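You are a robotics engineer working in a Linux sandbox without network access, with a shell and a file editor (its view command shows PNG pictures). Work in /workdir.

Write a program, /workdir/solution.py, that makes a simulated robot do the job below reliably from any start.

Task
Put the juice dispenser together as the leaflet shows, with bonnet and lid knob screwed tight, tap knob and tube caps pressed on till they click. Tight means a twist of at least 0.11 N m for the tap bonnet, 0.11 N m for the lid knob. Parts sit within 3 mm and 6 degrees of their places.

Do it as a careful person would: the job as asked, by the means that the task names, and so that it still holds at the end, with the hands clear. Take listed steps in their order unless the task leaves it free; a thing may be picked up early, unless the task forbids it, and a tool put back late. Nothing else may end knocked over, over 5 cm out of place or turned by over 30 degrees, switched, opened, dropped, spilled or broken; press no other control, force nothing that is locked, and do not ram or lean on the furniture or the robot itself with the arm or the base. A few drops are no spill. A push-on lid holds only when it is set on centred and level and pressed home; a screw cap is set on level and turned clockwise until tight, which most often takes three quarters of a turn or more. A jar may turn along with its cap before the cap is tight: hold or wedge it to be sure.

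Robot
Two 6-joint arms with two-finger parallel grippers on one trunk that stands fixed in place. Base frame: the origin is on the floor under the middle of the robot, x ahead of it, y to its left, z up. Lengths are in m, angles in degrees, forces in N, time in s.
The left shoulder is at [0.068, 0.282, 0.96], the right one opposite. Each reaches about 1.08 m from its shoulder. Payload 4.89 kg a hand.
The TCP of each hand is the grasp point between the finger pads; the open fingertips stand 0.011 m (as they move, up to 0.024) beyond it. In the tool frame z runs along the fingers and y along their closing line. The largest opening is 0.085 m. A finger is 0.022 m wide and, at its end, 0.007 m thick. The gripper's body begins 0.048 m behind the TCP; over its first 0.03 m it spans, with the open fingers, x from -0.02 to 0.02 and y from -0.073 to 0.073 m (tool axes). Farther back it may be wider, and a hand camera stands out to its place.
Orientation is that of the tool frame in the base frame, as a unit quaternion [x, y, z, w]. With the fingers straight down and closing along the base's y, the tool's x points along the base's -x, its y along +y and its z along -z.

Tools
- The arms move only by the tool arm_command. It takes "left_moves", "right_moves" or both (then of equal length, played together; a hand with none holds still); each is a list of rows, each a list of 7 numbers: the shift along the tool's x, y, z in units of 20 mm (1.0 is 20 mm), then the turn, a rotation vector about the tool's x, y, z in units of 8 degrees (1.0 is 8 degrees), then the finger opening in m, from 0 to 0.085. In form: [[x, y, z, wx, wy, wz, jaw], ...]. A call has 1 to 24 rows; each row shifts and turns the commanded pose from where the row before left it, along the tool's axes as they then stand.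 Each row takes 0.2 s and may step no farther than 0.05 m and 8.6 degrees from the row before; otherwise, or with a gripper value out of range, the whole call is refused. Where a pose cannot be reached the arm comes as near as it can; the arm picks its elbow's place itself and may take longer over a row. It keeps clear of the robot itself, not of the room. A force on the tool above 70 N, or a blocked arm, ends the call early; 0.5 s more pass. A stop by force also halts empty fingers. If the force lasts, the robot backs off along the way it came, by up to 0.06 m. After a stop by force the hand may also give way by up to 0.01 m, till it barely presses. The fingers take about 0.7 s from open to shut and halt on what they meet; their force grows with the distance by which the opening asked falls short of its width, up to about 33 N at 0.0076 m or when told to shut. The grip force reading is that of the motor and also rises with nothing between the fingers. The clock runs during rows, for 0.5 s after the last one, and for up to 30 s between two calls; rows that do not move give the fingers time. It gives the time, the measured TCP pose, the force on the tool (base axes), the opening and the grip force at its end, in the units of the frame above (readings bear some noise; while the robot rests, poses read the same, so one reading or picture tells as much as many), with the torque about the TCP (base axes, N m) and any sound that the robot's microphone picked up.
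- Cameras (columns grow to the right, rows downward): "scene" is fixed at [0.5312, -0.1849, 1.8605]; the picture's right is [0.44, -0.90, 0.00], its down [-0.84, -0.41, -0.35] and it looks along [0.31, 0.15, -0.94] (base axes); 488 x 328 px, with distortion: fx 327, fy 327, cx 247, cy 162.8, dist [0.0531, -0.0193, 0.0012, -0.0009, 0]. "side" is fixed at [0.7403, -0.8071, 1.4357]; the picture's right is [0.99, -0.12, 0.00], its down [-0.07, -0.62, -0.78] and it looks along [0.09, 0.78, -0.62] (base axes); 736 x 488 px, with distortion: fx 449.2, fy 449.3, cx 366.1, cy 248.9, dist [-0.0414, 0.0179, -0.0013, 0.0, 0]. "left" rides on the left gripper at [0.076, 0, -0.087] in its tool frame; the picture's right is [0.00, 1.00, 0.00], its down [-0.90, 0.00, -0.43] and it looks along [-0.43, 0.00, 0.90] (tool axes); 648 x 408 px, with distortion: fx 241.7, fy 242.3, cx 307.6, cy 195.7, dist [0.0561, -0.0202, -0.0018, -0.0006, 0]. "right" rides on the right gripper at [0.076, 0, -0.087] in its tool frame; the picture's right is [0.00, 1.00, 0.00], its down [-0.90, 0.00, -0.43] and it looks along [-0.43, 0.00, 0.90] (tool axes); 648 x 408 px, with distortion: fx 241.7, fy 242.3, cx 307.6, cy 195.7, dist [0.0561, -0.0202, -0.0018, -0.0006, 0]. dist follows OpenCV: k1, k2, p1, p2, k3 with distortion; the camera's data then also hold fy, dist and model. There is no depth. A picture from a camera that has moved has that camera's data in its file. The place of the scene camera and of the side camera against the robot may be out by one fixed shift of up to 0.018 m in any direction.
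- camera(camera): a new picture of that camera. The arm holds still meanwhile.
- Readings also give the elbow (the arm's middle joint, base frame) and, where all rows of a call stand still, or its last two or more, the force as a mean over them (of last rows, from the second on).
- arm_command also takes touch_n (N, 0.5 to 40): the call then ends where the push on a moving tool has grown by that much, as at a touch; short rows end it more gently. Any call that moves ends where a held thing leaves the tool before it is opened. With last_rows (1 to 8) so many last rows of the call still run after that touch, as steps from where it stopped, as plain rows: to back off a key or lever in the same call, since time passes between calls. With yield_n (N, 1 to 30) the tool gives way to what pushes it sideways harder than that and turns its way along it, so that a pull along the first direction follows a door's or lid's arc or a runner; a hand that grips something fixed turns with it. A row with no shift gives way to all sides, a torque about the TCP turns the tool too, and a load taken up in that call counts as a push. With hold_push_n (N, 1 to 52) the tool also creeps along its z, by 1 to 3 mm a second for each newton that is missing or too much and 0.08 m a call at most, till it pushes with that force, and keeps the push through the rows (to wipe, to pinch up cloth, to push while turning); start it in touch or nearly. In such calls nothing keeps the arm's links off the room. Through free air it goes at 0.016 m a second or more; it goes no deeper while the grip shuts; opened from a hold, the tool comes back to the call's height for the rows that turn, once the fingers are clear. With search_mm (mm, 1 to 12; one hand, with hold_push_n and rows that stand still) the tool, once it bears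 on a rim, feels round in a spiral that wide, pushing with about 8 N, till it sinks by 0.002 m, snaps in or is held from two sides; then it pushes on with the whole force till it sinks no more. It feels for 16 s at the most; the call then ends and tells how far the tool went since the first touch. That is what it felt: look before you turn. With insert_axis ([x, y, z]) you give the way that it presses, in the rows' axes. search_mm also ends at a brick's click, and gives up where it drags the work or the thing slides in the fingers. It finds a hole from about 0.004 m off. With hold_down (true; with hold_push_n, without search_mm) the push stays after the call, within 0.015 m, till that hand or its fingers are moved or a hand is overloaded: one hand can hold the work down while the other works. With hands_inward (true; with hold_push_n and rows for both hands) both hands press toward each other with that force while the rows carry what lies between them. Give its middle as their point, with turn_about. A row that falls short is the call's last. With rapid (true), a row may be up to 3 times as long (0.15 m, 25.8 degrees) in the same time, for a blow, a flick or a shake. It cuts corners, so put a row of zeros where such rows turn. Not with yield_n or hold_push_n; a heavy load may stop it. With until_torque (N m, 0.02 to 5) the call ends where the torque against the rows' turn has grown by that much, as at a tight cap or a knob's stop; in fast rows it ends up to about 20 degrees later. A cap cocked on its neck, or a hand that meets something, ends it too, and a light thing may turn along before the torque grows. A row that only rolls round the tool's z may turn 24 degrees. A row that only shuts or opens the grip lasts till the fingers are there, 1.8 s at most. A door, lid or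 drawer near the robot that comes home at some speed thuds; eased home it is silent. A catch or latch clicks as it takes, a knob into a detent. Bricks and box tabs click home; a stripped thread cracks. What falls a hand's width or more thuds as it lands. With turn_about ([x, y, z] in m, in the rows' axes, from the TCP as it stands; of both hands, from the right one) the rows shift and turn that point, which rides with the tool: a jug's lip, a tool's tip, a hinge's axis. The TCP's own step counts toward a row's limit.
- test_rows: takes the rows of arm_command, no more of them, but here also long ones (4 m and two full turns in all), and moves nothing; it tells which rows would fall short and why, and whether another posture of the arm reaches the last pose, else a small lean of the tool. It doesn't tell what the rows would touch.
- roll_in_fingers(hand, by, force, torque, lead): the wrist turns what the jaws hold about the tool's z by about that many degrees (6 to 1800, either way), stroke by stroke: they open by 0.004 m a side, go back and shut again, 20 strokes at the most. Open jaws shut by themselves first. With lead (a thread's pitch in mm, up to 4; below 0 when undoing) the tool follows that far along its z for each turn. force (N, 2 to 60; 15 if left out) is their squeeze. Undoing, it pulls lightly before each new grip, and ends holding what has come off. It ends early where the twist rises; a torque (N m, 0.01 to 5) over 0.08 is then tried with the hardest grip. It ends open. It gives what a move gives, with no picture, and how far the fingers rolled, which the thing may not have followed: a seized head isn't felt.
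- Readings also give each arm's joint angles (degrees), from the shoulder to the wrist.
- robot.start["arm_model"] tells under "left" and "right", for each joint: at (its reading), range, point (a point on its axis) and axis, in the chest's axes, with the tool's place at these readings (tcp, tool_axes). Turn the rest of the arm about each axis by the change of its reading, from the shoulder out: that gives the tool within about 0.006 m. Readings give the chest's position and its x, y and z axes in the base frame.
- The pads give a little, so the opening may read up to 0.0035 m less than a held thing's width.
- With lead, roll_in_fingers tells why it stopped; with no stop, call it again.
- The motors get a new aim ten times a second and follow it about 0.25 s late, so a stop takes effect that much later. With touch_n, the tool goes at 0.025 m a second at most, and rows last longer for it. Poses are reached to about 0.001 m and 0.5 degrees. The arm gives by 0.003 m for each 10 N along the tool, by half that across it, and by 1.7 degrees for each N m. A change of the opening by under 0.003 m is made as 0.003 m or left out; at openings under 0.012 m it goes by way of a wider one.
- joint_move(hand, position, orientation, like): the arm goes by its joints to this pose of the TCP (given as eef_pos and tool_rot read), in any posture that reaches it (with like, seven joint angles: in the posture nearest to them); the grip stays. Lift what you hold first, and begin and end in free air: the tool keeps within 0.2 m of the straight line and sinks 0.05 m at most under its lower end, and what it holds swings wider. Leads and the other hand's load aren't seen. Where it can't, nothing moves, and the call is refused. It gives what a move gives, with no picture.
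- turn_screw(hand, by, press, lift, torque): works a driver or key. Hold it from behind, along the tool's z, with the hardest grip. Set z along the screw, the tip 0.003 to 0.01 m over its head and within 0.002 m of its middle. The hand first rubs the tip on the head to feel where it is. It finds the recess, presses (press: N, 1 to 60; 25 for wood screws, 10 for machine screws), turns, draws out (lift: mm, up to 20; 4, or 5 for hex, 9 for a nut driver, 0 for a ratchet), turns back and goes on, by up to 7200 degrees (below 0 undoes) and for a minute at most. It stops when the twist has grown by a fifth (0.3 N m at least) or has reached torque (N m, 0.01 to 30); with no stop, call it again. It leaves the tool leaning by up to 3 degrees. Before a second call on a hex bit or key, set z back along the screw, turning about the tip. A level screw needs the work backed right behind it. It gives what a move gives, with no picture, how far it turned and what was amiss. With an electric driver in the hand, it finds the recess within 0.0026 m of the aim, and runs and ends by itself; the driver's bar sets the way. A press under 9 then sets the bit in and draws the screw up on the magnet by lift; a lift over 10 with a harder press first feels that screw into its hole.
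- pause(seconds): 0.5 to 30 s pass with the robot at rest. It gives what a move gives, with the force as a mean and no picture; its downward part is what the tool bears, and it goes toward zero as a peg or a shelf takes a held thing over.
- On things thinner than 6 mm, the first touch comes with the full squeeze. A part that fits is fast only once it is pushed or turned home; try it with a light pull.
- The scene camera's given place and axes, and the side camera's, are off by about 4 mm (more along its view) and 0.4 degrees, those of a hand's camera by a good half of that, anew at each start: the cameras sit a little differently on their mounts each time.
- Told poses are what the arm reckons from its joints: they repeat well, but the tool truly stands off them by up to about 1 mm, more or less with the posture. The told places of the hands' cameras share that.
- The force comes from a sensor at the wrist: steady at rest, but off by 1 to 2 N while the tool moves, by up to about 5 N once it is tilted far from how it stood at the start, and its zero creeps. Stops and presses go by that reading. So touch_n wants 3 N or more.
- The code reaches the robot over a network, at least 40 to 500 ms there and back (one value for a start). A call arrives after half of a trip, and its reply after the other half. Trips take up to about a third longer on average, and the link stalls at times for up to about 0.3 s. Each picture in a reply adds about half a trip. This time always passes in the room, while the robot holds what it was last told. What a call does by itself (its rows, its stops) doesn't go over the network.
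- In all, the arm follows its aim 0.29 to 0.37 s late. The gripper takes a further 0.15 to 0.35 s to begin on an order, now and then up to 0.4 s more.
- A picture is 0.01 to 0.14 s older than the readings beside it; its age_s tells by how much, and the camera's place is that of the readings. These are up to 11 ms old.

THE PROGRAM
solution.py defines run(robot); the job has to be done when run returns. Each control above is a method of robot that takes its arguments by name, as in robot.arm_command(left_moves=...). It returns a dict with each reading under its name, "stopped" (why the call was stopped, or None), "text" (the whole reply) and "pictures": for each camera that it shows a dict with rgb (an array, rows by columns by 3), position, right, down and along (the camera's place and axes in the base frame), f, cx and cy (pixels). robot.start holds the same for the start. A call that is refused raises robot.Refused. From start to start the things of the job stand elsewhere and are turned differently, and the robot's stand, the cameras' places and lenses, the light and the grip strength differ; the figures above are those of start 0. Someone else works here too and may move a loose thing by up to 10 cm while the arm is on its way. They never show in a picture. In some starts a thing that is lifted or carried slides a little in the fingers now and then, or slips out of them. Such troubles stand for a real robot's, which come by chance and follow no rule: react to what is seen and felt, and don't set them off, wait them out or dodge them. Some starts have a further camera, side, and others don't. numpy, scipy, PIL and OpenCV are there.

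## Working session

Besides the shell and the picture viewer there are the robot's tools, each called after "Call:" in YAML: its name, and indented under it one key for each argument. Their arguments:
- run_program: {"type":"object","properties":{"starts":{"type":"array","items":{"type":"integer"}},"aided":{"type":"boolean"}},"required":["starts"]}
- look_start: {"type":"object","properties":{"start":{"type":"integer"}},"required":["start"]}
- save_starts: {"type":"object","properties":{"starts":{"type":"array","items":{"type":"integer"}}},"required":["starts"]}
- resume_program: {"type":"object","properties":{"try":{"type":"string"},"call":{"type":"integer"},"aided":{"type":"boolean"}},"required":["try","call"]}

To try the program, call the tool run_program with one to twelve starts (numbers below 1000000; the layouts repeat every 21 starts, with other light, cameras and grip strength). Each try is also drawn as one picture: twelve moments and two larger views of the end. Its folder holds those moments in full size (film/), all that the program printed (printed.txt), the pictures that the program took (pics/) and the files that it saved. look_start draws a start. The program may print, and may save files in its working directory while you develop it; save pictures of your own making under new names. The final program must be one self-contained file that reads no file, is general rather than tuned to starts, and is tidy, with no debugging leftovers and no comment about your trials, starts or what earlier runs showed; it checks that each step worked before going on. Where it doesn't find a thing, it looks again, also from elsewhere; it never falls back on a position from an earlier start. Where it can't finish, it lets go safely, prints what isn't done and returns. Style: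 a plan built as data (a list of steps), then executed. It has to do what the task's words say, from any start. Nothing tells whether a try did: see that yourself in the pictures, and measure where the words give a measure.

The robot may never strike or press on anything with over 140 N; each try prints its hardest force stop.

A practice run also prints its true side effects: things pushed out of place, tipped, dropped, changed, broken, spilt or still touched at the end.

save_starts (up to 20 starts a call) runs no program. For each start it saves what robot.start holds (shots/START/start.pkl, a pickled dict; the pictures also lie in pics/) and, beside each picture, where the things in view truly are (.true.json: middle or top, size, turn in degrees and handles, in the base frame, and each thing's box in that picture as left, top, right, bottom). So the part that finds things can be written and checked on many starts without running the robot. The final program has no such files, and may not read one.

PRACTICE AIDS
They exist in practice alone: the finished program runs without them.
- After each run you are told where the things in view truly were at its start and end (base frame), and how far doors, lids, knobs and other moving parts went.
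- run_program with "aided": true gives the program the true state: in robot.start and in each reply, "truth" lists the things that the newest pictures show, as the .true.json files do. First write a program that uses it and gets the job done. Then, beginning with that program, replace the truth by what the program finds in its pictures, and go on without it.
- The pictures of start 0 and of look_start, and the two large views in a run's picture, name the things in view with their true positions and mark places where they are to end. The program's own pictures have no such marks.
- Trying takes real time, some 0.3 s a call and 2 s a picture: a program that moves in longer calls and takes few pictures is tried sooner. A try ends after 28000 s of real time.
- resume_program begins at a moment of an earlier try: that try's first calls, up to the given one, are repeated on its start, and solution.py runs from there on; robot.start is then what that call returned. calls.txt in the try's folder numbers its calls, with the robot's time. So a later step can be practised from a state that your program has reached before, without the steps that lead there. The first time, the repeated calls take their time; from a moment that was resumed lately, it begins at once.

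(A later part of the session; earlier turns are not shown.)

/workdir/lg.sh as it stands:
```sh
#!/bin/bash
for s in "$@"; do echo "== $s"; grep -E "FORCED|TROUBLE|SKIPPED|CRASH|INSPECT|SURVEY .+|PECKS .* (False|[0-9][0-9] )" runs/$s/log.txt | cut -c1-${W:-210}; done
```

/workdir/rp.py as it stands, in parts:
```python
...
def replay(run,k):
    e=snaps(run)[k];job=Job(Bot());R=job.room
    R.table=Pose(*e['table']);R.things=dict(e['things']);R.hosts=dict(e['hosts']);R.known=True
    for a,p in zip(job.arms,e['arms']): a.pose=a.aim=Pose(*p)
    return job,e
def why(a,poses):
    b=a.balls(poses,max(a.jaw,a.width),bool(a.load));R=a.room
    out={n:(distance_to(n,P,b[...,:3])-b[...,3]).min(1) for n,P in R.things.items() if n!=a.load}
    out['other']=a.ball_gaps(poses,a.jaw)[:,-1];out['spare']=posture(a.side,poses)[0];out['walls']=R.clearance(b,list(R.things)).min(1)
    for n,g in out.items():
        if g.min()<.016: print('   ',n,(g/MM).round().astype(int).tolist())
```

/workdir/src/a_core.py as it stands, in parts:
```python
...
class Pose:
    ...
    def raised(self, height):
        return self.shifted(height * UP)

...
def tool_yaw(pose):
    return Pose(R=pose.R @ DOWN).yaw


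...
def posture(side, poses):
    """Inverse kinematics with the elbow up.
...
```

Call:
run_program:
  starts: [130,120,133,134,135,136,137,138,139,140,141,142]
  aided: true

```text
start 130: the program ran to its end; ended at 2492 s after 1204 calls; force stops 0; side effects: none; picture: runs/032_start130/film.png
truly, at the start (base frame, m): juice dispenser stand middle [0.951, 0.032, 0.803], turned 92.0 degrees; drip pan middle [0.671, 0.019, 0.75], turned 107.0 degrees; drip grate middle [0.76, -0.365, 0.756], turned -80.0 degrees; juice tank middle [0.953, 0.249, 0.807], turned 94.0 degrees; tap plunger middle [0.696, -0.217, 0.769], turned -168.0 degrees; ice tube middle [0.797, 0.321, 0.796], turned 166.0 degrees; fruit infuser middle [0.724, 0.369, 0.796], turned -58.0 degrees; tank lid middle [0.884, -0.203, 0.759], turned -86.0 degrees; tap bonnet middle [0.763, 0.051, 0.748], turned 65.0 degrees; tap knob middle [0.884, 0.461, 0.753], turned 116.0 degrees; ice tube cap middle [0.678, 0.522, 0.747], turned -18.0 degrees; fruit infuser cap middle [0.807, 0.405, 0.747], turned 176.0 degrees; lid knob middle [0.743, -0.12, 0.754], turned 179.0 degrees
truly, at the end (base frame, m): juice dispenser stand middle [0.754, 0.153, 0.803], turned 92.0 degrees; drip pan middle [0.841, 0.157, 0.762], turned -88.0 degrees; drip grate middle [0.841, 0.158, 0.771], turned 92.0 degrees; juice tank middle [0.744, 0.151, 0.919], turned 88.0 degrees; tap plunger middle [0.837, 0.148, 0.897], turned -141.0 degrees; ice tube middle [0.711, 0.119, 0.912], turned 84.0 degrees; fruit infuser middle [0.713, 0.188, 0.912], turned -156.0 degrees; tank lid middle [0.712, 0.153, 0.998], turned -54.0 degrees; tap bonnet middle [0.837, 0.148, 0.894], turned -78.0 degrees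; tap knob middle [0.837, 0.148, 0.929], turned 81.0 degrees; ice tube cap middle [0.711, 0.119, 0.967], turned -130.0 degrees; fruit infuser cap middle [0.713, 0.188, 0.967], turned 77.0 degrees; lid knob middle [0.712, 0.153, 1.02], turned -167.0 degrees
Trying to place the pan: the pan does not sit in its place
Trying to place the grate: the grate slid in the fingers
Trying to place the grate: the grate slid in the fingers
Trying to place the tank: the tank slipped out of the fingers
Trying to place the infuser: the infuser slipped out of the fingers
Trying to centre the bonnet: no hand can get at the bonnet
Trying to centre the bonnet: no hand can get at the bonnet
Trying to centre the bonnet: no hand can get at the bonnet
Trying to centre the bonnet: no hand can get at the bonnet
The dispenser is put together.

start 120: the program ran to its end; ended at 1996 s after 861 calls; force stops 0; side effects: none; picture: runs/032_start120/film.png
truly, at the start (base frame, m): juice dispenser stand middle [0.8, 0.017, 0.803], turned -98.0 degrees; drip pan middle [0.7, -0.184, 0.75], turned 104.0 degrees; drip grate middle [0.785, -0.448, 0.756], turned -40.0 degrees; juice tank middle [1.003, 0.252, 0.807], turned -87.0 degrees; tap plunger middle [0.873, -0.156, 0.769], turned -63.0 degrees; ice tube middle [1.124, 0.389, 0.796], turned 155.0 degrees; fruit infuser middle [0.658, 0.279, 0.796], turned -89.0 degrees; tank lid middle [0.87, -0.278, 0.759], turned -98.0 degrees; tap bonnet middle [0.781, 0.366, 0.748], turned 87.0 degrees; tap knob middle [0.625, 0.327, 0.753], turned 100.0 degrees; ice tube cap middle [0.747, 0.276, 0.747], turned -104.0 degrees; fruit infuser cap middle [0.731, 0.174, 0.747], turned 26.0 degrees; lid knob middle [0.875,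 -0.434, 0.754], turned 154.0 degrees
truly, at the end (base frame, m): juice dispenser stand middle [0.758, 0.138, 0.803], turned -103.0 degrees; drip pan middle [0.674, 0.157, 0.762], turned 78.0 degrees; drip grate middle [0.674, 0.157, 0.771], turned -103.0 degrees; juice tank middle [0.77, 0.137, 0.919], turned -107.0 degrees; tap plunger middle [0.681, 0.164, 0.897], turned -55.0 degrees; ice tube middle [0.81, 0.16, 0.912], turned -136.0 degrees; fruit infuser middle [0.791, 0.094, 0.912], turned -20.0 degrees; tank lid middle [0.801, 0.128, 0.998], turned -87.0 degrees; tap bonnet middle [0.681, 0.164, 0.894], turned 95.0 degrees; tap knob middle [0.681, 0.164, 0.929], turned 94.0 degrees; ice tube cap middle [0.81, 0.16, 0.967], turned 25.0 degrees; fruit infuser cap middle [0.791, 0.094, 0.967], turned 65.0 degrees; lid knob middle [0.801, 0.128, 1.02], turned -164.0 degrees
Trying to place the lid: the fingers did not get hold of the lid
Trying to centre the bonnet: no hand can get at the bonnet
Trying to centre the bonnet: no hand can get at the bonnet
Trying to centre the bonnet: no hand can get at the bonnet
Trying to centre the bonnet: no hand can get at the bonnet
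The dispenser is put together.

start 133: the program ran to its end; ended at 1428 s after 693 calls; force stops 0; side effects: none; picture: runs/032_start133/film.png
truly, at the start (base frame, m): juice dispenser stand middle [0.814, -0.083, 0.803], turned -105.0 degrees; drip pan middle [0.65, -0.262, 0.75], turned -79.0 degrees; drip grate middle [0.727, -0.458, 0.756], turned -9.0 degrees; juice tank middle [0.822, 0.123, 0.807], turned -100.0 degrees; tap plunger middle [0.804, 0.33, 0.769], turned 109.0 degrees; ice tube middle [0.945, 0.289, 0.796], turned 76.0 degrees; fruit infuser middle [0.994, 0.134, 0.796], turned -147.0 degrees; tank lid middle [0.827, -0.318, 0.759], turned -165.0 degrees; tap bonnet middle [0.678, 0.201, 0.748], turned -156.0 degrees; tap knob middle [0.645, -0.077, 0.753], turned 82.0 degrees; ice tube cap middle [0.646, 0.12, 0.747], turned -60.0 degrees; fruit infuser cap middle [0.768, 0.261, 0.747], turned 149.0 degrees; lid knob middle [0.564, -0.311, 0.754], turned 89.0 degrees; juice dispenser leaflet middle [1.041, -0.477, 0.873], turned -98.0 degrees
truly, at the end (base frame, m): juice dispenser stand middle [0.753, -0.088, 0.803], turned -111.0 degrees; drip pan middle [0.672, -0.056, 0.762], turned -111.0 degrees; drip grate middle [0.672, -0.057, 0.771], turned 69.0 degrees; juice tank middle [0.763, -0.093, 0.919], turned -112.0 degrees; tap plunger middle [0.678, -0.059, 0.897], turned 80.0 degrees; ice tube middle [0.807, -0.073, 0.912], turned 107.0 degrees; fruit infuser middle [0.78, -0.138, 0.912], turned -100.0 degrees; tank lid middle [0.793, -0.104, 0.998], turned -147.0 degrees; tap bonnet middle [0.677, -0.058, 0.894], turned 173.0 degrees; tap knob middle [0.678, -0.059, 0.929], turned 99.0 degrees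; ice tube cap middle [0.807, -0.073, 0.967], turned -17.0 degrees; fruit infuser cap middle [0.78, -0.138, 0.967], turned 180.0 degrees; lid knob middle [0.793, -0.104, 1.02], turned 107.0 degrees
Trying to position the stand: the right hand cannot look over the table
Trying to position the stand: the right hand cannot look over the table
The dispenser is put together.

start 134: the program ran to its end; ended at 1533 s after 821 calls; force stops 0; side effects: none; picture: runs/032_start134/film.png
truly, at the start (base frame, m): juice dispenser stand middle [0.814, 0.257, 0.803], turned -79.0 degrees; drip pan middle [0.71, 0.03, 0.75], turned 46.0 degrees; drip grate middle [0.756, -0.13, 0.756], turned 23.0 degrees; juice tank middle [0.853, 0.481, 0.807], turned 97.0 degrees; tap plunger middle [0.638, 0.285, 0.769], turned -36.0 degrees; ice tube middle [0.571, 0.526, 0.796], turned -37.0 degrees; fruit infuser middle [0.635, 0.47, 0.796], turned -93.0 degrees; tank lid middle [0.934, 0.037, 0.759], turned -64.0 degrees; tap bonnet middle [0.532, 0.677, 0.748], turned -79.0 degrees; tap knob middle [0.591, 0.666, 0.753], turned -54.0 degrees; ice tube cap middle [0.888, 0.702, 0.747], turned -22.0 degrees; fruit infuser cap middle [0.76, 0.629, 0.747], turned -138.0 degrees; lid knob middle [0.948, -0.177, 0.754], turned 159.0 degrees
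truly, at the end (base frame, m): juice dispenser stand middle [0.727, 0.172, 0.803], turned -75.0 degrees; drip pan middle [0.643, 0.148, 0.762], turned 105.0 degrees; drip grate middle [0.643, 0.148, 0.771], turned 105.0 degrees; juice tank middle [0.738, 0.173, 0.919], turned -75.0 degrees; tap plunger middle [0.648, 0.149, 0.897], turned -44.0 degrees; ice tube middle [0.76, 0.215, 0.912], turned -140.0 degrees; fruit infuser middle [0.778, 0.147, 0.912], turned -168.0 degrees; tank lid middle [0.769, 0.181, 0.998], turned -112.0 degrees; tap bonnet middle [0.648, 0.149, 0.894], turned -139.0 degrees; tap knob middle [0.648, 0.149, 0.929], turned -114.0 degrees; ice tube cap middle [0.76, 0.215, 0.967], turned -130.0 degrees; fruit infuser cap middle [0.778, 0.147, 0.967], turned 94.0 degrees; lid knob middle [0.769, 0.181, 1.02], turned -172.0 degrees
Trying to position the stand: the stand does not slide
Trying to place the infuser: the infuser slid in the fingers
The dispenser is put together.

start 135: the program ran to its end; ended at 1421 s after 739 calls; force stops 0; side effects: none; picture: runs/032_start135/film.png
truly, at the start (base frame, m): juice dispenser stand middle [0.83, -0.052, 0.803], turned -107.0 degrees; drip pan middle [0.646, -0.216, 0.75], turned 112.0 degrees; drip grate middle [0.751, -0.244, 0.756], turned -102.0 degrees; juice tank middle [0.904, 0.167, 0.807], turned -110.0 degrees; tap plunger middle [0.753, 0.214, 0.769], turned -178.0 degrees; ice tube middle [1.027, 0.281, 0.796], turned 69.0 degrees; fruit infuser middle [0.787, 0.394, 0.796], turned -93.0 degrees; tank lid middle [0.884, -0.281, 0.759], turned -1.0 degrees; tap bonnet middle [0.847, 0.323, 0.748], turned 12.0 degrees; tap knob middle [1.071,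 0.213, 0.753], turned 155.0 degrees; ice tube cap middle [0.859, 0.456, 0.747], turned 106.0 degrees; fruit infuser cap middle [0.923, 0.376, 0.747], turned 169.0 degrees; lid knob middle [0.758, -0.44, 0.754], turned 14.0 degrees
truly, at the end (base frame, m): juice dispenser stand middle [0.757, -0.095, 0.803], turned -103.0 degrees; drip pan middle [0.672, -0.076, 0.762], turned 77.0 degrees; drip grate middle [0.672, -0.075, 0.771], turned -103.0 degrees; juice tank middle [0.768, -0.098, 0.919], turned -104.0 degrees; tap plunger middle [0.678, -0.077, 0.897], turned 167.0 degrees; ice tube middle [0.808, -0.073, 0.912], turned 112.0 degrees; fruit infuser middle [0.791, -0.14, 0.912], turned -63.0 degrees; tank lid middle [0.799, -0.105, 0.998], turned 29.0 degrees; tap bonnet middle [0.678, -0.076, 0.894], turned -32.0 degrees; tap knob middle [0.678, -0.077, 0.929], turned -25.0 degrees; ice tube cap middle [0.808, -0.073, 0.967], turned 151.0 degrees; fruit infuser cap middle [0.791, -0.14, 0.967], turned -161.0 degrees; lid knob middle [0.799, -0.105, 1.02], turned 45.0 degrees
Trying to position the stand: the lid is not where it was
The dispenser is put together.

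start 136: the program ran to its end; ended at 1254 s after 609 calls; force stops 0; side effects: none; picture: runs/032_start136/film.png
truly, at the start (base frame, m): juice dispenser stand middle [0.837, -0.068, 0.803], turned -92.0 degrees; drip pan middle [0.719, -0.24, 0.75], turned 9.0 degrees; drip grate middle [0.821, -0.497, 0.756], turned -92.0 degrees; juice tank middle [0.833, 0.124, 0.807], turned -99.0 degrees; tap plunger middle [0.803, 0.378, 0.769], turned -11.0 degrees; ice tube middle [0.842, 0.284, 0.796], turned 165.0 degrees; fruit infuser middle [0.972, 0.067, 0.796], turned -6.0 degrees; tank lid middle [0.858, -0.331, 0.759], turned 84.0 degrees; tap bonnet middle [0.935, 0.302, 0.748], turned 32.0 degrees; tap knob middle [0.754, 0.288, 0.753], turned -113.0 degrees; ice tube cap middle [0.652, 0.057, 0.747], turned -155.0 degrees; fruit infuser cap middle [0.655, 0.177, 0.747], turned -100.0 degrees; lid knob middle [0.673, -0.355, 0.754], turned 63.0 degrees
truly, at the end (base frame, m): juice dispenser stand middle [0.759, -0.111, 0.803], turned -90.0 degrees; drip pan middle [0.673, -0.111, 0.762], turned 90.0 degrees; drip grate middle [0.673, -0.111, 0.771], turned -90.0 degrees; juice tank middle [0.771, -0.112, 0.919], turned -91.0 degrees; tap plunger middle [0.679, -0.11, 0.897], turned -55.0 degrees; ice tube middle [0.804, -0.078, 0.912], turned -145.0 degrees; fruit infuser middle [0.803, -0.148, 0.912], turned 60.0 degrees; tank lid middle [0.804, -0.112, 0.998], turned 107.0 degrees; tap bonnet middle [0.678, -0.111, 0.894], turned 39.0 degrees; tap knob middle [0.679, -0.11, 0.929], turned -137.0 degrees; ice tube cap middle [0.804, -0.078, 0.967], turned -90.0 degrees; fruit infuser cap middle [0.803, -0.148, 0.967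], turned -49.0 degrees; lid knob middle [0.804, -0.112, 1.02], turned 87.0 degrees
The dispenser is put together.

start 137: the program ran to its end; ended at 1238 s after 667 calls; force stops 0; side effects: none; picture: runs/032_start137/film.png
truly, at the start (base frame, m): juice dispenser stand middle [0.78, 0.061, 0.803], turned -88.0 degrees; drip pan middle [0.719, -0.374, 0.75], turned -47.0 degrees; drip grate middle [0.72, -0.139, 0.756], turned -149.0 degrees; juice tank middle [0.863, 0.286, 0.807], turned -108.0 degrees; tap plunger middle [0.994, 0.079, 0.769], turned 100.0 degrees; ice tube middle [0.985, 0.519, 0.796], turned 140.0 degrees; fruit infuser middle [0.705, 0.438, 0.796], turned 91.0 degrees; tank lid middle [0.885, -0.167, 0.759], turned -78.0 degrees; tap bonnet middle [0.893, 0.454, 0.748], turned 123.0 degrees; tap knob middle [0.687, 0.185, 0.753], turned 153.0 degrees; ice tube cap middle [0.624, 0.537, 0.747], turned 167.0 degrees; fruit infuser cap middle [0.647, 0.266, 0.747], turned -67.0 degrees; lid knob middle [0.907, -0.314, 0.754], turned 57.0 degrees
truly, at the end (base frame, m): juice dispenser stand middle [0.736, 0.111, 0.803], turned -80.0 degrees; drip pan middle [0.651, 0.097, 0.762], turned -80.0 degrees; drip grate middle [0.651, 0.097, 0.771], turned -80.0 degrees; juice tank middle [0.748, 0.113, 0.919], turned -81.0 degrees; tap plunger middle [0.657, 0.099, 0.897], turned 92.0 degrees; ice tube middle [0.775, 0.151, 0.912], turned -138.0 degrees; fruit infuser middle [0.785, 0.082, 0.912], turned 4.0 degrees; tank lid middle [0.78, 0.118, 0.998], turned -39.0 degrees; tap bonnet middle [0.656, 0.099, 0.894], turned 83.0 degrees; tap knob middle [0.657, 0.099, 0.929], turned -155.0 degrees; ice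 tube cap middle [0.775, 0.151, 0.967], turned 54.0 degrees; fruit infuser cap middle [0.785, 0.082, 0.967], turned -153.0 degrees; lid knob middle [0.78, 0.118, 1.02], turned 96.0 degrees
Trying to position the stand: the fingers did not get hold of the stand
The dispenser is put together.

start 138: the program ran to its end; ended at 1669 s after 811 calls; force stops 0; side effects: none; picture: runs/032_start138/film.png
truly, at the start (base frame, m): juice dispenser stand middle [0.86, 0.119, 0.803], turned -77.0 degrees; drip pan middle [0.883, -0.337, 0.75], turned -81.0 degrees; drip grate middle [0.743, -0.29, 0.756], turned 7.0 degrees; juice tank middle [0.862, 0.322, 0.807], turned -79.0 degrees; tap plunger middle [0.663, 0.335, 0.769], turned 179.0 degrees; ice tube middle [0.993, 0.435, 0.796], turned -12.0 degrees; fruit infuser middle [0.882, 0.464, 0.796], turned -3.0 degrees; tank lid middle [0.75, -0.115, 0.759], turned 101.0 degrees; tap bonnet middle [0.723, 0.5, 0.748], turned -108.0 degrees; tap knob middle [0.586, 0.389, 0.753], turned 71.0 degrees; ice tube cap middle [0.658, 0.147, 0.747], turned -50.0 degrees; fruit infuser cap middle [0.623, 0.482, 0.747], turned -152.0 degrees; lid knob middle [1.011, -0.255, 0.754], turned -97.0 degrees
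truly, at the end (base frame, m): juice dispenser stand middle [0.764, 0.116, 0.803], turned -79.0 degrees; drip pan middle [0.679, 0.1, 0.762], turned -79.0 degrees; drip grate middle [0.679, 0.101, 0.771], turned 101.0 degrees; juice tank middle [0.775, 0.119, 0.919], turned -84.0 degrees; tap plunger middle [0.684, 0.109, 0.897], turned 152.0 degrees; ice tube middle [0.804, 0.156, 0.912], turned 74.0 degrees; fruit infuser middle [0.811, 0.086, 0.912], turned -87.0 degrees; tank lid middle [0.807, 0.123, 0.998], turned 157.0 degrees; tap bonnet middle [0.683, 0.109, 0.894], turned -139.0 degrees; tap knob middle [0.684, 0.109, 0.929], turned 36.0 degrees; ice tube cap middle [0.804, 0.156, 0.967], turned -102.0 degrees; fruit infuser cap middle [0.811, 0.086, 0.967], turned 95.0 degrees; lid knob middle [0.807, 0.123, 1.02], turned -70.0 degrees
Trying to place the lid: the lid slipped out of the fingers
Trying to centre the bonnet: no hand can get at the bonnet
Trying to centre the bonnet: no hand can get at the bonnet
Trying to centre the bonnet: no hand can get at the bonnet
Trying to centre the bonnet: no hand can get at the bonnet
The dispenser is put together.

start 139: the program ran to its end; ended at 2264 s after 1084 calls; force stops 0; side effects: none; picture: runs/032_start139/film.png
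truly, at the start (base frame, m): juice dispenser stand middle [0.833, 0.023, 0.803], turned 91.0 degrees; drip pan middle [0.707, -0.161, 0.75], turned -7.0 degrees; drip grate middle [0.706, -0.296, 0.756], turned 16.0 degrees; juice tank middle [0.973, 0.342, 0.807], turned -167.0 degrees; tap plunger middle [0.8, -0.127, 0.769], turned 56.0 degrees; ice tube middle [0.786, 0.318, 0.796], turned 13.0 degrees; fruit infuser middle [0.698, 0.171, 0.796], turned -172.0 degrees; tank lid middle [0.904, -0.251, 0.759], turned -55.0 degrees; tap bonnet middle [0.695, 0.374, 0.748], turned -6.0 degrees; tap knob middle [0.651, 0.044, 0.753], turned 72.0 degrees; ice tube cap middle [0.688, 0.549, 0.747], turned -157.0 degrees; fruit infuser cap middle [0.694, 0.284, 0.747], turned 41.0 degrees; lid knob middle [0.787, -0.412, 0.754], turned 153.0 degrees
truly, at the end (base frame, m): juice dispenser stand middle [0.768, 0.128, 0.803], turned 95.0 degrees; drip pan middle [0.853, 0.136, 0.762], turned -85.0 degrees; drip grate middle [0.853, 0.136, 0.771], turned -84.0 degrees; juice tank middle [0.757, 0.127, 0.919], turned 94.0 degrees; tap plunger middle [0.85, 0.134, 0.897], turned -105.0 degrees; ice tube middle [0.728, 0.091, 0.912], turned -80.0 degrees; fruit infuser middle [0.723, 0.16, 0.912], turned 114.0 degrees; tank lid middle [0.725, 0.124, 0.998], turned -26.0 degrees; tap bonnet middle [0.85, 0.134, 0.894], turned -168.0 degrees; tap knob middle [0.85, 0.134, 0.929], turned 110.0 degrees; ice tube cap middle [0.728, 0.091, 0.967], turned 101.0 degrees; fruit infuser cap middle [0.723, 0.16, 0.967], turned -32.0 degrees; lid knob middle [0.725, 0.124, 1.02], turned -163.0 degrees
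Trying to place the grate: the grate slipped out of the fingers
Trying to place the plunger: the plunger does not sit right in the fingers
Trying to place the plunger: the plunger does not sit right in the fingers
Trying to place the plunger: the plunger slipped out of the fingers
Trying to place the bonnet: the bonnet slipped out of the fingers
The dispenser is put together.

start 140: the program ran to its end; ended at 1850 s after 820 calls; force stops 1, the hardest at 70 N; side effects: none; picture: runs/032_start140/film.png
truly, at the start (base frame, m): juice dispenser stand middle [0.836, 0.025, 0.803], turned 86.0 degrees; drip pan middle [0.715, -0.18, 0.75], turned 130.0 degrees; drip grate middle [0.787, -0.314, 0.756], turned -179.0 degrees; juice tank middle [0.837, 0.276, 0.807], turned -82.0 degrees; tap plunger middle [0.668, -0.08, 0.769], turned 37.0 degrees; ice tube middle [1.007, 0.469, 0.796], turned 18.0 degrees; fruit infuser middle [0.669, 0.406, 0.796], turned 132.0 degrees; tank lid middle [0.976, -0.232, 0.759], turned 124.0 degrees; tap bonnet middle [0.639, 0.04, 0.748], turned 93.0 degrees; tap knob middle [0.653, 0.184, 0.753], turned -140.0 degrees; ice tube cap middle [0.611, 0.33, 0.747], turned 32.0 degrees; fruit infuser cap middle [0.675, 0.507, 0.747], turned 111.0 degrees; lid knob middle [0.809, -0.196, 0.754], turned 140.0 degrees
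truly, at the end (base frame, m): juice dispenser stand middle [0.756, 0.102, 0.803], turned 90.0 degrees; drip pan middle [0.842, 0.103, 0.762], turned -90.0 degrees; drip grate middle [0.842, 0.103, 0.771], turned 90.0 degrees; juice tank middle [0.745, 0.102, 0.919], turned 90.0 degrees; tap plunger middle [0.838, 0.101, 0.897], turned 102.0 degrees; ice tube middle [0.712, 0.068, 0.912], turned -65.0 degrees; fruit infuser middle [0.713, 0.137, 0.912], turned 51.0 degrees; tank lid middle [0.712, 0.102, 0.998], turned 149.0 degrees; tap bonnet middle [0.838, 0.101, 0.894], turned -91.0 degrees; tap knob middle [0.838, 0.101, 0.929], turned -146.0 degrees; ice tube cap middle [0.712, 0.068, 0.967], turned -69.0 degrees; fruit infuser cap middle [0.713, 0.137, 0.967], turned -11.0 degrees; lid knob middle [0.712, 0.102, 1.02], turned 178.0 degrees
Trying to place the bonnet: the bonnet slipped out of the fingers
Trying to place the bonnet: the bonnet slipped out of the fingers
The dispenser is put together.

start 141: the program ran to its end; ended at 1794 s after 793 calls; force stops 0; side effects: none; picture: runs/032_start141/film.png
truly, at the start (base frame, m): juice dispenser stand middle [0.8, 0.017, 0.803], turned -98.0 degrees; drip pan middle [0.7, -0.184, 0.75], turned 104.0 degrees; drip grate middle [0.785, -0.448, 0.756], turned -40.0 degrees; juice tank middle [1.003, 0.252, 0.807], turned -87.0 degrees; tap plunger middle [0.873, -0.156, 0.769], turned -63.0 degrees; ice tube middle [1.124, 0.389, 0.796], turned 155.0 degrees; fruit infuser middle [0.658, 0.279, 0.796], turned -89.0 degrees; tank lid middle [0.87, -0.278, 0.759], turned -98.0 degrees; tap bonnet middle [0.781, 0.366, 0.748], turned 87.0 degrees; tap knob middle [0.625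, 0.327, 0.753], turned 100.0 degrees; ice tube cap middle [0.747, 0.276, 0.747], turned -104.0 degrees; fruit infuser cap middle [0.731, 0.174, 0.747], turned 26.0 degrees; lid knob middle [0.875, -0.434, 0.754], turned 154.0 degrees
truly, at the end (base frame, m): juice dispenser stand middle [0.759, 0.166, 0.803], turned -99.0 degrees; drip pan middle [0.674, 0.179, 0.762], turned 81.0 degrees; drip grate middle [0.674, 0.18, 0.771], turned -99.0 degrees; juice tank middle [0.77, 0.164, 0.919], turned -100.0 degrees; tap plunger middle [0.679, 0.18, 0.897], turned -46.0 degrees; ice tube middle [0.808, 0.192, 0.912], turned -123.0 degrees; fruit infuser middle [0.796, 0.122, 0.912], turned 161.0 degrees; tank lid middle [0.803, 0.157, 0.998], turned -78.0 degrees; tap bonnet middle [0.679, 0.18, 0.894], turned 42.0 degrees; tap knob middle [0.679, 0.18, 0.929], turned 87.0 degrees; ice tube cap middle [0.808, 0.192, 0.967], turned -26.0 degrees; fruit infuser cap middle [0.796, 0.122, 0.967], turned -71.0 degrees; lid knob middle [0.803, 0.157, 1.02], turned -162.0 degrees
Trying to place the lid knob: the lid knob does not sit right in the fingers
The dispenser is put together.

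start 142: the program ran to its end; ended at 2092 s after 1036 calls; force stops 0; side effects: none; picture: runs/032_start142/film.png
truly, at the start (base frame, m): juice dispenser stand middle [0.858, -0.177, 0.803], turned -100.0 degrees; drip pan middle [0.659, -0.342, 0.75], turned 157.0 degrees; drip grate middle [0.697, -0.654, 0.756], turned 145.0 degrees; juice tank middle [1.022, 0.03, 0.807], turned 86.0 degrees; tap plunger middle [0.876, -0.344, 0.769], turned 56.0 degrees; ice tube middle [0.896, 0.257, 0.796], turned -138.0 degrees; fruit infuser middle [0.707, 0.206, 0.796], turned 29.0 degrees; tank lid middle [0.815, -0.474, 0.759], turned -106.0 degrees; tap bonnet middle [0.802, 0.002, 0.748], turned 66.0 degrees; tap knob middle [0.642, -0.249, 0.753], turned -108.0 degrees; ice tube cap middle [0.728, 0.015, 0.747], turned -76.0 degrees; fruit infuser cap middle [0.808, 0.159, 0.747], turned -168.0 degrees; lid knob middle [0.639, -0.518, 0.754], turned 37.0 degrees
truly, at the end (base frame, m): juice dispenser stand middle [0.766, -0.162, 0.803], turned -100.0 degrees; drip pan middle [0.68, -0.148, 0.762], turned 80.0 degrees; drip grate middle [0.681, -0.147, 0.771], turned 80.0 degrees; juice tank middle [0.777, -0.165, 0.919], turned -101.0 degrees; tap plunger middle [0.687, -0.148, 0.897], turned 24.0 degrees; ice tube middle [0.816, -0.138, 0.912], turned -97.0 degrees; fruit infuser middle [0.803, -0.206, 0.912], turned -99.0 degrees; tank lid middle [0.81, -0.171, 0.998], turned -97.0 degrees; tap bonnet middle [0.686, -0.148, 0.894], turned 47.0 degrees; tap knob middle [0.687, -0.148, 0.929], turned -96.0 degrees; ice tube cap middle [0.816, -0.138, 0.967], turned 10.0 degrees; fruit infuser cap middle [0.803, -0.206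, 0.967], turned 64.0 degrees; lid knob middle [0.81, -0.171, 1.02], turned 62.0 degrees
Trying to position the stand: the stand does not slide
Trying to place the tank: the tank slid in the fingers
Trying to place the tank: the tank slid in the fingers
Trying to place the plunger: the plunger slipped out of the fingers
Trying to place the ice cap: the ice cap slipped out of the fingers
The dispenser is put together.
```

```bash
cd /workdir && ./lg.sh $(cd runs; ls -d 032_*)
```

```text
== 032_start120
[514 p86 1186] TROUBLE in take the fingers did not get hold of the lid support 0.70 ([0.762, -0.274, 0.759], 0)
[707 p118 1663] TROUBLE in centre no hand can get at the bonnet support 0.78 ([0.681, 0.164, 0.894], 0)
[759 p131 1766] TROUBLE in centre no hand can get at the bonnet support 0.78 ([0.681, 0.164, 0.894], 0)
[810 p144 1878] TROUBLE in centre no hand can get at the bonnet support 0.78 ([0.681, 0.164, 0.894], 0)
[860 p157 1982] TROUBLE in centre no hand can get at the bonnet support 0.78 ([0.681, 0.164, 0.894], 0)
[860 p157 1982] SKIPPED centre the bonnet {'name': 'tap bonnet', 'centre': [0.681, 0.164, 0.894], 'size': [0.04, 0.04, 0.016], 'yaw': 95.0, 'tilt': 0, 'foot_top_z': [0.886, 0.902]}
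== 032_start130
[58 p17 143]   INSPECT grate at [ 0.76  -0.365  0.74 ]: m0.55 e101 err [-0.6 -0.1 -0.6] yaw 0.3 tilt 0.0/0
[172 p37 413] TROUBLE in place the pan does not sit in its place support 0.80 ([0.841, 0.156, 0.762], 0)
[214 p50 483] SURVEY pan err [-0.6  1.2  3.3] yaw 0.1 tilt 3.0/0
[258 p57 576] TROUBLE in pick the grate slid in the fingers support 0.50 ([0.759, -0.365, 0.756], 0)
[313 p72 678] TROUBLE in pick the grate slid in the fingers support 0.56 ([0.759, -0.365, 0.756], 0)
[370 p89 817]   INSPECT grate at [ 0.759 -0.364  0.739]: m0.57 e103 err [-0.7 -0.1 -0.6] yaw -0.3 tilt 0.0/0
[409 p97 899] TROUBLE in send the tank slipped out of the fingers support 0.70 ([0.964, 0.332, 0.807], 0)
[772 p146 1595] TROUBLE in send the infuser slipped out of the fingers support 0.83 ([0.765, 0.324, 0.796], 0)
[831 p163 1754]   INSPECT infuser at [0.766 0.324 0.739]: m0.78 e187 err [0.9 0.1 0. ] tilt 0.0/0
[1049 p195 2204] TROUBLE in centre no hand can get at the bonnet support 0.79 ([0.837, 0.148, 0.894], 0)
[1102 p208 2294] TROUBLE in centre no hand can get at the bonnet support 0.79 ([0.837, 0.148, 0.894], 0)
[1153 p221 2386] TROUBLE in centre no hand can get at the bonnet support 0.79 ([0.837, 0.148, 0.894], 0)
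[1203 p234 2480] TROUBLE in centre no hand can get at the bonnet support 0.79 ([0.837, 0.148, 0.894], 0)
[1203 p234 2480] SKIPPED centre the bonnet {'name': 'tap bonnet', 'centre': [0.837, 0.148, 0.894], 'size': [0.04, 0.04, 0.016], 'yaw': -78.0, 'tilt': 0, 'foot_top_z': [0.886, 0.902]}
== 032_start133
[21 p7 35] TROUBLE in survey the right hand cannot look over the table support 0.00 ([0.814, -0.083, 0.803], 0)
[41 p14 72] TROUBLE in survey the right hand cannot look over the table support 0.00 ([0.814, -0.083, 0.803], 0)
== 032_start134
[58 p17 125]   INSPECT ice tube at [0.57  0.523 0.85 ]: m0.78 e185 err [ 0.1 -1.   0. ] tilt 0.0/0
[125 p27 257] TROUBLE in position the stand does not slide support 0.74 ([0.796, 0.232, 0.803], 0)
[166 p40 316] SURVEY bonnet err [ 1.5 -2.8 -0.1] tilt 0.0/0
[478 p85 892] TROUBLE in pick the infuser slid in the fingers support 0.74 ([0.634, 0.47, 0.796], 0)
== 032_start135
[40 p13 57] SURVEY stand err [-2.1 -3.1 -0. ] yaw -0.5 tilt 0.0/0
[45 p14 92] TROUBLE in spot the lid is not where it was support 0.08 ([0.83, -0.052, 0.803], 0)
[85 p27 149] SURVEY stand err [-1.2 -2.7 -0. ] yaw -0.3 tilt 0.0/0
== 032_start136
== 032_start137
[68 p17 136] TROUBLE in take the fingers did not get hold of the stand support 0.72 ([0.736, 0.112, 0.803], 0)
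== 032_start138
[481 p83 942] TROUBLE in send the lid slipped out of the fingers support 0.66 ([0.691, -0.016, 0.784], 22)
[541 p100 1107]   INSPECT lid at [ 0.691 -0.028  0.748]: m0.68 e206 err [ 0.2 -0.2  0.6] tilt 6.2/6
[541 p100 1107] SURVEY lid err [ 0.2 -0.2  0.6] tilt 6.2/6
[657 p113 1376] TROUBLE in centre no hand can get at the bonnet support 0.82 ([0.683, 0.109, 0.894], 0)
[709 p126 1465] TROUBLE in centre no hand can get at the bonnet support 0.82 ([0.683, 0.109, 0.894], 0)
[760 p139 1564] TROUBLE in centre no hand can get at the bonnet support 0.82 ([0.683, 0.109, 0.894], 0)
[810 p152 1656] TROUBLE in centre no hand can get at the bonnet support 0.82 ([0.683, 0.109, 0.894], 0)
[810 p152 1656] SKIPPED centre the bonnet {'name': 'tap bonnet', 'centre': [0.683, 0.109, 0.894], 'size': [0.04, 0.04, 0.016], 'yaw': -139.0, 'tilt': 0, 'foot_top_z': [0.886, 0.902]}
== 032_start139
[131 p30 255] TROUBLE in send the grate slipped out of the fingers support 0.68 ([0.767, -0.25, 0.756], 0)
[189 p47 390]   INSPECT grate at [ 0.767 -0.251  0.77 ]: m0.57 e106 err [ 0.7 -0.2 -0.6] yaw 0.1 tilt 0.0/0
[249 p59 505] TROUBLE in spot_load the plunger does not sit right in the fingers support 0.34 ([0.8, -0.127, 0.794], 0)
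[304 p74 600] TROUBLE in spot_load the plunger does not sit right in the fingers support 0.30 ([0.8, -0.127, 0.794], 0)
[365 p91 740]   INSPECT plunger at [ 0.8   -0.127  0.74 ]: m0.69 e120 err [ 0.1  0.  -0.4] tilt 0.0/0
[397 p97 810] TROUBLE in send the plunger slipped out of the fingers support 0.52 ([0.766, 0.006, 0.75], 90)
[457 p114 952]   INSPECT plunger at [ 0.773 -0.022  0.749]: m0.64 e94 err [-0.2 -0.1 -0.1] tilt 90.0/90
[457 p114 952] SURVEY plunger err [-0.2 -0.1 -0.1] tilt 90.0/90
[497 p121 1082]   INSPECT plunger at [ 0.694 -0.096  0.75 ]: m0.60 e88 err [ 0.3 -0.5 -0.1] tilt 90.0/90
[537 p128 1205]   INSPECT plunger at [ 0.713 -0.094  0.74 ]: m0.73 e136 err [ 0.4 -0.1 -0.4] tilt 0.0/0
[578 p136 1286] TROUBLE in send the bonnet slipped out of the fingers support 0.70 ([0.756, 0.388, 0.748], 0)
[637 p153 1429]   INSPECT bonnet at [0.756 0.387 0.74 ]: m0.86 e191 err [ 0.1 -0.3 -0. ] tilt 0.0/0
== 032_start140
[40 p13 65] SURVEY stand err [-2.9 -3.8  0. ] yaw 1.6 tilt 0.0/0
[230 p49 503] TROUBLE in send the bonnet slipped out of the fingers support 0.67 ([0.721, -0.147, 0.748], 0)
[294 p66 677]   INSPECT bonnet at [ 0.72  -0.147  0.739]: m0.79 e168 err [-0.3 -0.9 -0. ] tilt 0.0/0
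[322 p70 751] TROUBLE in send the bonnet slipped out of the fingers support 0.85 ([0.677, -0.16, 0.748], 0)
[385 p87 925]   INSPECT bonnet at [ 0.676 -0.161  0.74 ]: m0.76 e156 err [-1.  -0.5 -0. ] tilt 0.0/0
== 032_start141
[632 p109 1417] TROUBLE in spot_load the lid knob does not sit right in the fingers support 0.25 ([0.808, 0.159, 1.101], 6)
== 032_start142
[52 p14 99] TROUBLE in position the stand does not slide support 0.74 ([0.824, -0.158, 0.803], 0)
[190 p45 355] TROUBLE in pick the tank slid in the fingers support 0.42 ([1.021, 0.037, 0.807], 0)
[245 p60 460] TROUBLE in pick the tank slid in the fingers support 0.43 ([1.018, 0.041, 0.807], 0)
[345 p85 635] TROUBLE in send the plunger slipped out of the fingers support 0.61 ([0.797, -0.349, 0.75], 90)
[403 p102 771]   INSPECT plunger at [ 0.77  -0.348  0.749]: m0.63 e100 err [ 1.3 -0.3 -0.1] tilt 90.0/90
[403 p102 771] SURVEY plunger err [ 1.3 -0.3 -0.1] tilt 90.0/90
[443 p109 888]   INSPECT plunger at [ 0.635 -0.315  0.75 ]: m0.66 e107 err [ 0.3  0.2 -0.1] tilt 90.0/90
[481 p116 1001]   INSPECT plunger at [ 0.663 -0.32   0.74 ]: m0.78 e150 err [ 0.9  0.  -0.4] tilt 0.0/0
[739 p152 1499] TROUBLE in send the ice cap slipped out of the fingers support 0.78 ([0.769, 0.006, 0.747], 0)
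[800 p169 1649]   INSPECT ice cap at [0.77  0.006 0.74 ]: m0.85 e117 err [0.8 0.  0.2] tilt 0.0/0
```

```bash
cd /workdir && cat rp.py; grep -n -B12 -A12 "STOP" runs/032_start140/log.txt | cut -c1-220 | head -120
```

```text
from dev import *
class Refused(Exception): pass
class Bot:
    Refused=Refused
    def __init__(s): s.start=pickle.load(open('shots/0/start.pkl','rb'))
def replay(run,k):
    e=snaps(run)[k];job=Job(Bot());R=job.room
    R.table=Pose(*e['table']);R.things=dict(e['things']);R.hosts=dict(e['hosts']);R.known=True
    for a,p in zip(job.arms,e['arms']): a.pose=a.aim=Pose(*p)
    return job,e
def why(a,poses):
    b=a.balls(poses,max(a.jaw,a.width),bool(a.load));R=a.room
    out={n:(distance_to(n,P,b[...,:3])-b[...,3]).min(1) for n,P in R.things.items() if n!=a.load}
    out['other']=a.ball_gaps(poses,a.jaw)[:,-1];out['spare']=posture(a.side,poses)[0];out['walls']=R.clearance(b,list(R.things)).min(1)
    for n,g in out.items():
        if g.min()<.016: print('   ',n,(g/MM).round().astype(int).tolist())
66-[197 p43 420]     spot tank 0.63 moved 0.1 err [ 0.1 -0.8  0.4] yaw 0.3 tilt 0.0/0
67-[197 p43 420]     spot plunger 0.78 moved 0.5 err [ 0.2 -0.9 -0.2] tilt 0.3/0
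68-[197 p43 420]     seat plunger True [-0.4 -0.4  0.2] tilt 0.3 proud 0.2
69-[197 p43 420] DONE place the plunger true off [-0.5  0.   0. ] yaw 0 tilt 0
70-[203 p44 443]     spot bonnet 0.84 moved 0.6 err [-0.4  0.1 -0. ] tilt 0.0/0
71-[209 p45 453]     load bonnet 0.85 slide -0.2 turn 0.1 err [-0.7 -0.4 -0.5] tilt 0.1/0
72-[210 p46 453]     watch 8 ['stand 0.71', 'ice tube 0.99']
73-[210 p46 453]   picked bonnet right lean 0 cost 15 goal [ 0.689 -0.162  0.74 ] 0
74-[222 p47 490]     spot bonnet 0.84 moved 1.0 err [-0.7 -1.2 -0. ] tilt 0.0/0
75-[228 p48 500]     load bonnet 0.67 slide 0.1 turn 0.0 err [-0.3 -1.1 -0. ] tilt 0.3/0
76-[229 p49 500]     watch 7 ['ice tube 0.99', 'infuser 1.00']
77-[229 p49 500]   picked bonnet left lean -10 cost 9 goal [0.838 0.102 0.886] 0
78:[230 p49 503]     STOP stopped in row 5 (left hand): the held thing left the tool; the commanded pose i
79-[230 p49 503] TROUBLE in send the bonnet slipped out of the fingers support 0.67 ([0.721, -0.147, 0.748], 0)
80-[233 p50 510]     watch UNKNOWN 9 ['stand 0.98', 'ice tube 0.99']
81-[272 p62 573]     standing bonnet 0.75 err [-0.9 -0.4 -0.1] tilt 0.0/0
82-[272 p62 573]     lying bonnet: m0.75 e156 err [-0.9 -0.3 -0.7] tilt 0.8/0 | m0.69 e102 err [116.5 254.1  44.5] tilt 92.8/0 | m0.68 e99 err [116.8 263.8  44.3] tilt 89.7/0
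83-[294 p66 677]     lying bonnet: m0.79 e168 err [-0.3 -0.9 -0.1] tilt 0.3/0 | m0.32 e7 err [-0.1 -0.3  6.6] tilt 2.6/0 | m0.32 e6 err [0.8 0.2 7.3] tilt 154.9/0
84-[294 p66 677]   INSPECT bonnet at [ 0.72  -0.147  0.739]: m0.79 e168 err [-0.3 -0.9 -0. ] tilt 0.0/0
85-[294 p66 677] SURVEY 
86-[299 p67 698]     spot bonnet 0.85 moved 0.7 err [-0.8 -0.5 -0. ] tilt 0.0/0
87-[305 p68 708]     load bonnet 0.76 slide -0.2 turn 0.1 err [-0.4 -0.4  0.6] tilt 0.3/0
88-[306 p69 708]     watch 8 ['stand 0.99', 'ice tube 0.99']
89-[306 p69 708]   picked bonnet right lean 0 cost 15 goal [ 0.689 -0.162  0.74 ] 0
90-[317 p70 742]     spot bonnet 0.85 moved 0.6 err [-0.7 -0.5 -0. ] tilt 0.0/0
91:[321 p70 750]     STOP stopped in row 5 (left hand): the force on the tool passed its limit at 70 N (th
92-[322 p70 751] TROUBLE in send the bonnet slipped out of the fingers support 0.85 ([0.677, -0.16, 0.748], 0)
93-[325 p71 758]     watch UNKNOWN 9 ['stand 0.99', 'ice tube 0.99']
94-[364 p83 823]     standing bonnet 0.72 err [-0.8 -1.  -0. ] tilt 0.0/0
95-[364 p83 823]     lying bonnet: m0.72 e147 err [-0.9 -1.   0.2] tilt 0.7/0 | m0.68 e92 err [153.9 252.   43.2] tilt 89.8/0 | m0.58 e80 err [164.  268.8  36.4] tilt 13.8/0
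96-[385 p87 925]     lying bonnet: m0.76 e156 err [-0.9 -0.5 -0.2] tilt 0.5/0 | m0.32 e7 err [ 1.5 -0.9  6.9] tilt 155.5/0 | m0.31 e5 err [-0.7  0.3  6.4] tilt 2.7/0
97-[385 p87 925]   INSPECT bonnet at [ 0.676 -0.161  0.74 ]: m0.76 e156 err [-1.  -0.5 -0. ] tilt 0.0/0
98-[385 p87 925] SURVEY 
99-[392 p88 953]     spot bonnet 0.84 moved 0.2 err [-1.  -0.7 -0.1] tilt 0.0/0
100-[398 p89 962]     load bonnet 0.68 slide -0.1 turn 0.0 err [ 0.  -0.6  0.4] tilt 0.2/0
101-[399 p90 962]     watch 7 ['ice tube 0.99', 'infuser 0.99']
102-[399 p90 962]   picked bonnet left lean -10 cost 10 goal [0.838 0.101 0.886] 0
103-[403 p91 975]     load bonnet 0.76 slide -0.0 turn 0.0 err [ 0.  -0.3  0.4] tilt 0.9/1
```

```bash
cd /workdir && sed -n '316,326p' runs/032_start140/calls.txt | cut -c1-420; sed -n '228,233p' runs/032_start140/calls.txt | cut -c1-420; ls runs/032_start140 runs/032_start140/pics | head -30
```

```text
316 742.2 s pause
317 742.5 s camera
318 743.9 s arm_command
319 745.9 s arm_command
320 747.9 s arm_command
321 749.6 s arm_command
322 750.9 s arm_command
323 756.8 s arm_command
324 758.4 s arm_command
325 758.7 s camera
326 761.3 s arm_command
228 499.9 s camera
229 500.4 s camera
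230 502.7 s arm_command
231 508.7 s arm_command
232 509.9 s arm_command
233 510.2 s camera
runs/032_start140:
calls.txt
film
film.png
log.txt
pics
printed.txt
snap.pkl
solution.py

runs/032_start140/pics:
000_left.json
000_left.png
000_right.json
000_right.png
000_scene.json
000_scene.png
000_side.json
000_side.png
004_scene.json
004_scene.png
007_left.json
007_left.png
011_left.json
011_left.png
015_left.json
015_left.png
018_left.json
018_left.png
022_left.json
```

```bash
cd /workdir && cat > t28.py <<'E'
from rp import *
for k in (47,48,70,88,89):
    job,e=replay('032_start140',k);a=job.arms[0]
    P=[a.pose.raised(h) for h in (-.039,-.02,0,.03,.1,.2)]
    sp,b,r,_=posture(1,P)
    print(k,e['cam'],e['by'][-3:],a.pose.p,tool_yaw(a.pose),180-a.pose.tilt,sp.round(3),b.round(0),r.round(0),job.arms[1].pose.p)
    a.jaw=a.width=.056
    why(a,P)
E
python3 t28.py; cat runs/032_start140/printed.txt; cat runs/032_start140/pics/317_left.json | head -c 1500
```

```text
47 left ['take', 'look', 'picture'] [ 0.689  -0.1645  0.8068] -89.59336026250881 9.980974509098871 [ 0.038  0.036  0.034  0.03   0.015 -0.015] [98. 98. 98. 98. 98. 98.] [-53. -53. -53. -53. -53. -53.] [ 0.3509 -0.39    1.1106]
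    tank [14, 23, 37, 60, 101, 152]
    bonnet [8, 14, 32, 61, 130, 230]
    spare [38, 36, 34, 30, 15, -15]
    walls [7, 26, 46, 76, 146, 246]
48 left ['pick', 'look', 'picture'] [ 0.6888 -0.1666  0.7916] -89.59336026250881 10.14233202124899 [ 0.035  0.034  0.032  0.028  0.016 -0.013] [98. 98. 98. 98. 98. 98.] [-53. -53. -53. -53. -53. -53.] [ 0.3509 -0.39    1.1106]
    tank [11, 18, 29, 50, 101, 143]
    bonnet [8, 8, 8, 23, 90, 190]
    spare [35, 34, 32, 28, 16, -13]
    walls [-9, 10, 30, 60, 130, 230]
70 left ['take', 'look', 'picture'] [ 0.6884 -0.1658  0.8065] -89.9186717247793 9.816969538229785 [ 0.037  0.035  0.033  0.029  0.015 -0.015] [98. 98. 98. 98. 98. 98.] [-53. -53. -53. -53. -53. -53.] [ 0.3474 -0.3886  1.1089]
    tank [14, 24, 37, 60, 102, 152]
    bonnet [8, 14, 32, 61, 130, 230]
    spare [37, 35, 33, 29, 15, -15]
    walls [6, 25, 45, 75, 145, 245]
88 left ['take', 'look', 'picture'] [ 0.6747 -0.1631  0.8058] -119.35465951242337 9.936483274382795 [0.067 0.065 0.063 0.059 0.045 0.015] [100. 100. 100. 100. 100. 100.] [-82. -82. -82. -82. -82. -82.] [ 0.3498 -0.39    1.1102]
    tank [12, 20, 32, 54, 106, 155]
    bonnet [8, 14, 31, 60, 129, 229]
    spare [67, 65, 63, 59, 45, 15]
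    walls [6, 25, 45, 75, 145, 245]
89 left ['pick', 'look', 'picture'] [ 0.6745 -0.1633  0.7916] -119.19725172013291 10.166169573354267 [0.069 0.068 0.067 0.063 0.051 0.022] [100. 100. 100. 100. 100. 100.] [-82. -82. -82. -82. -82. -82.] [ 0.3498 -0.39    1.1102]
    tank [10, 14, 23, 43, 102, 145]
    bonnet [8, 8, 8, 23, 91, 190]
    walls [-9, 10, 30, 60, 130, 230]
Trying to place the bonnet: the bonnet slipped out of the fingers
Trying to place the bonnet: the bonnet slipped out of the fingers
The dispenser is put together.cat: runs/032_start140/pics/317_left.json: No such file or directory
```

```bash
cd /workdir && python3 - <<'E'
from PIL import Image
import glob
fs=['222_left','228_left','229_scene','233_scene','317_left','325_scene']
M=Image.new('RGB',(1296,408*3))
for k,f in enumerate(fs):
    M.paste(Image.open(f'runs/032_start140/pics/{f}.png'),((k%2)*648,(k//2)*408))
M.save('v/a.png')
E
```

```text
Traceback (most recent call last):
  File "<stdin>", line 6, in <module>
FileNotFoundError: [Errno 2] No such file or directory: 'runs/032_start140/pics/222_left.png'
```

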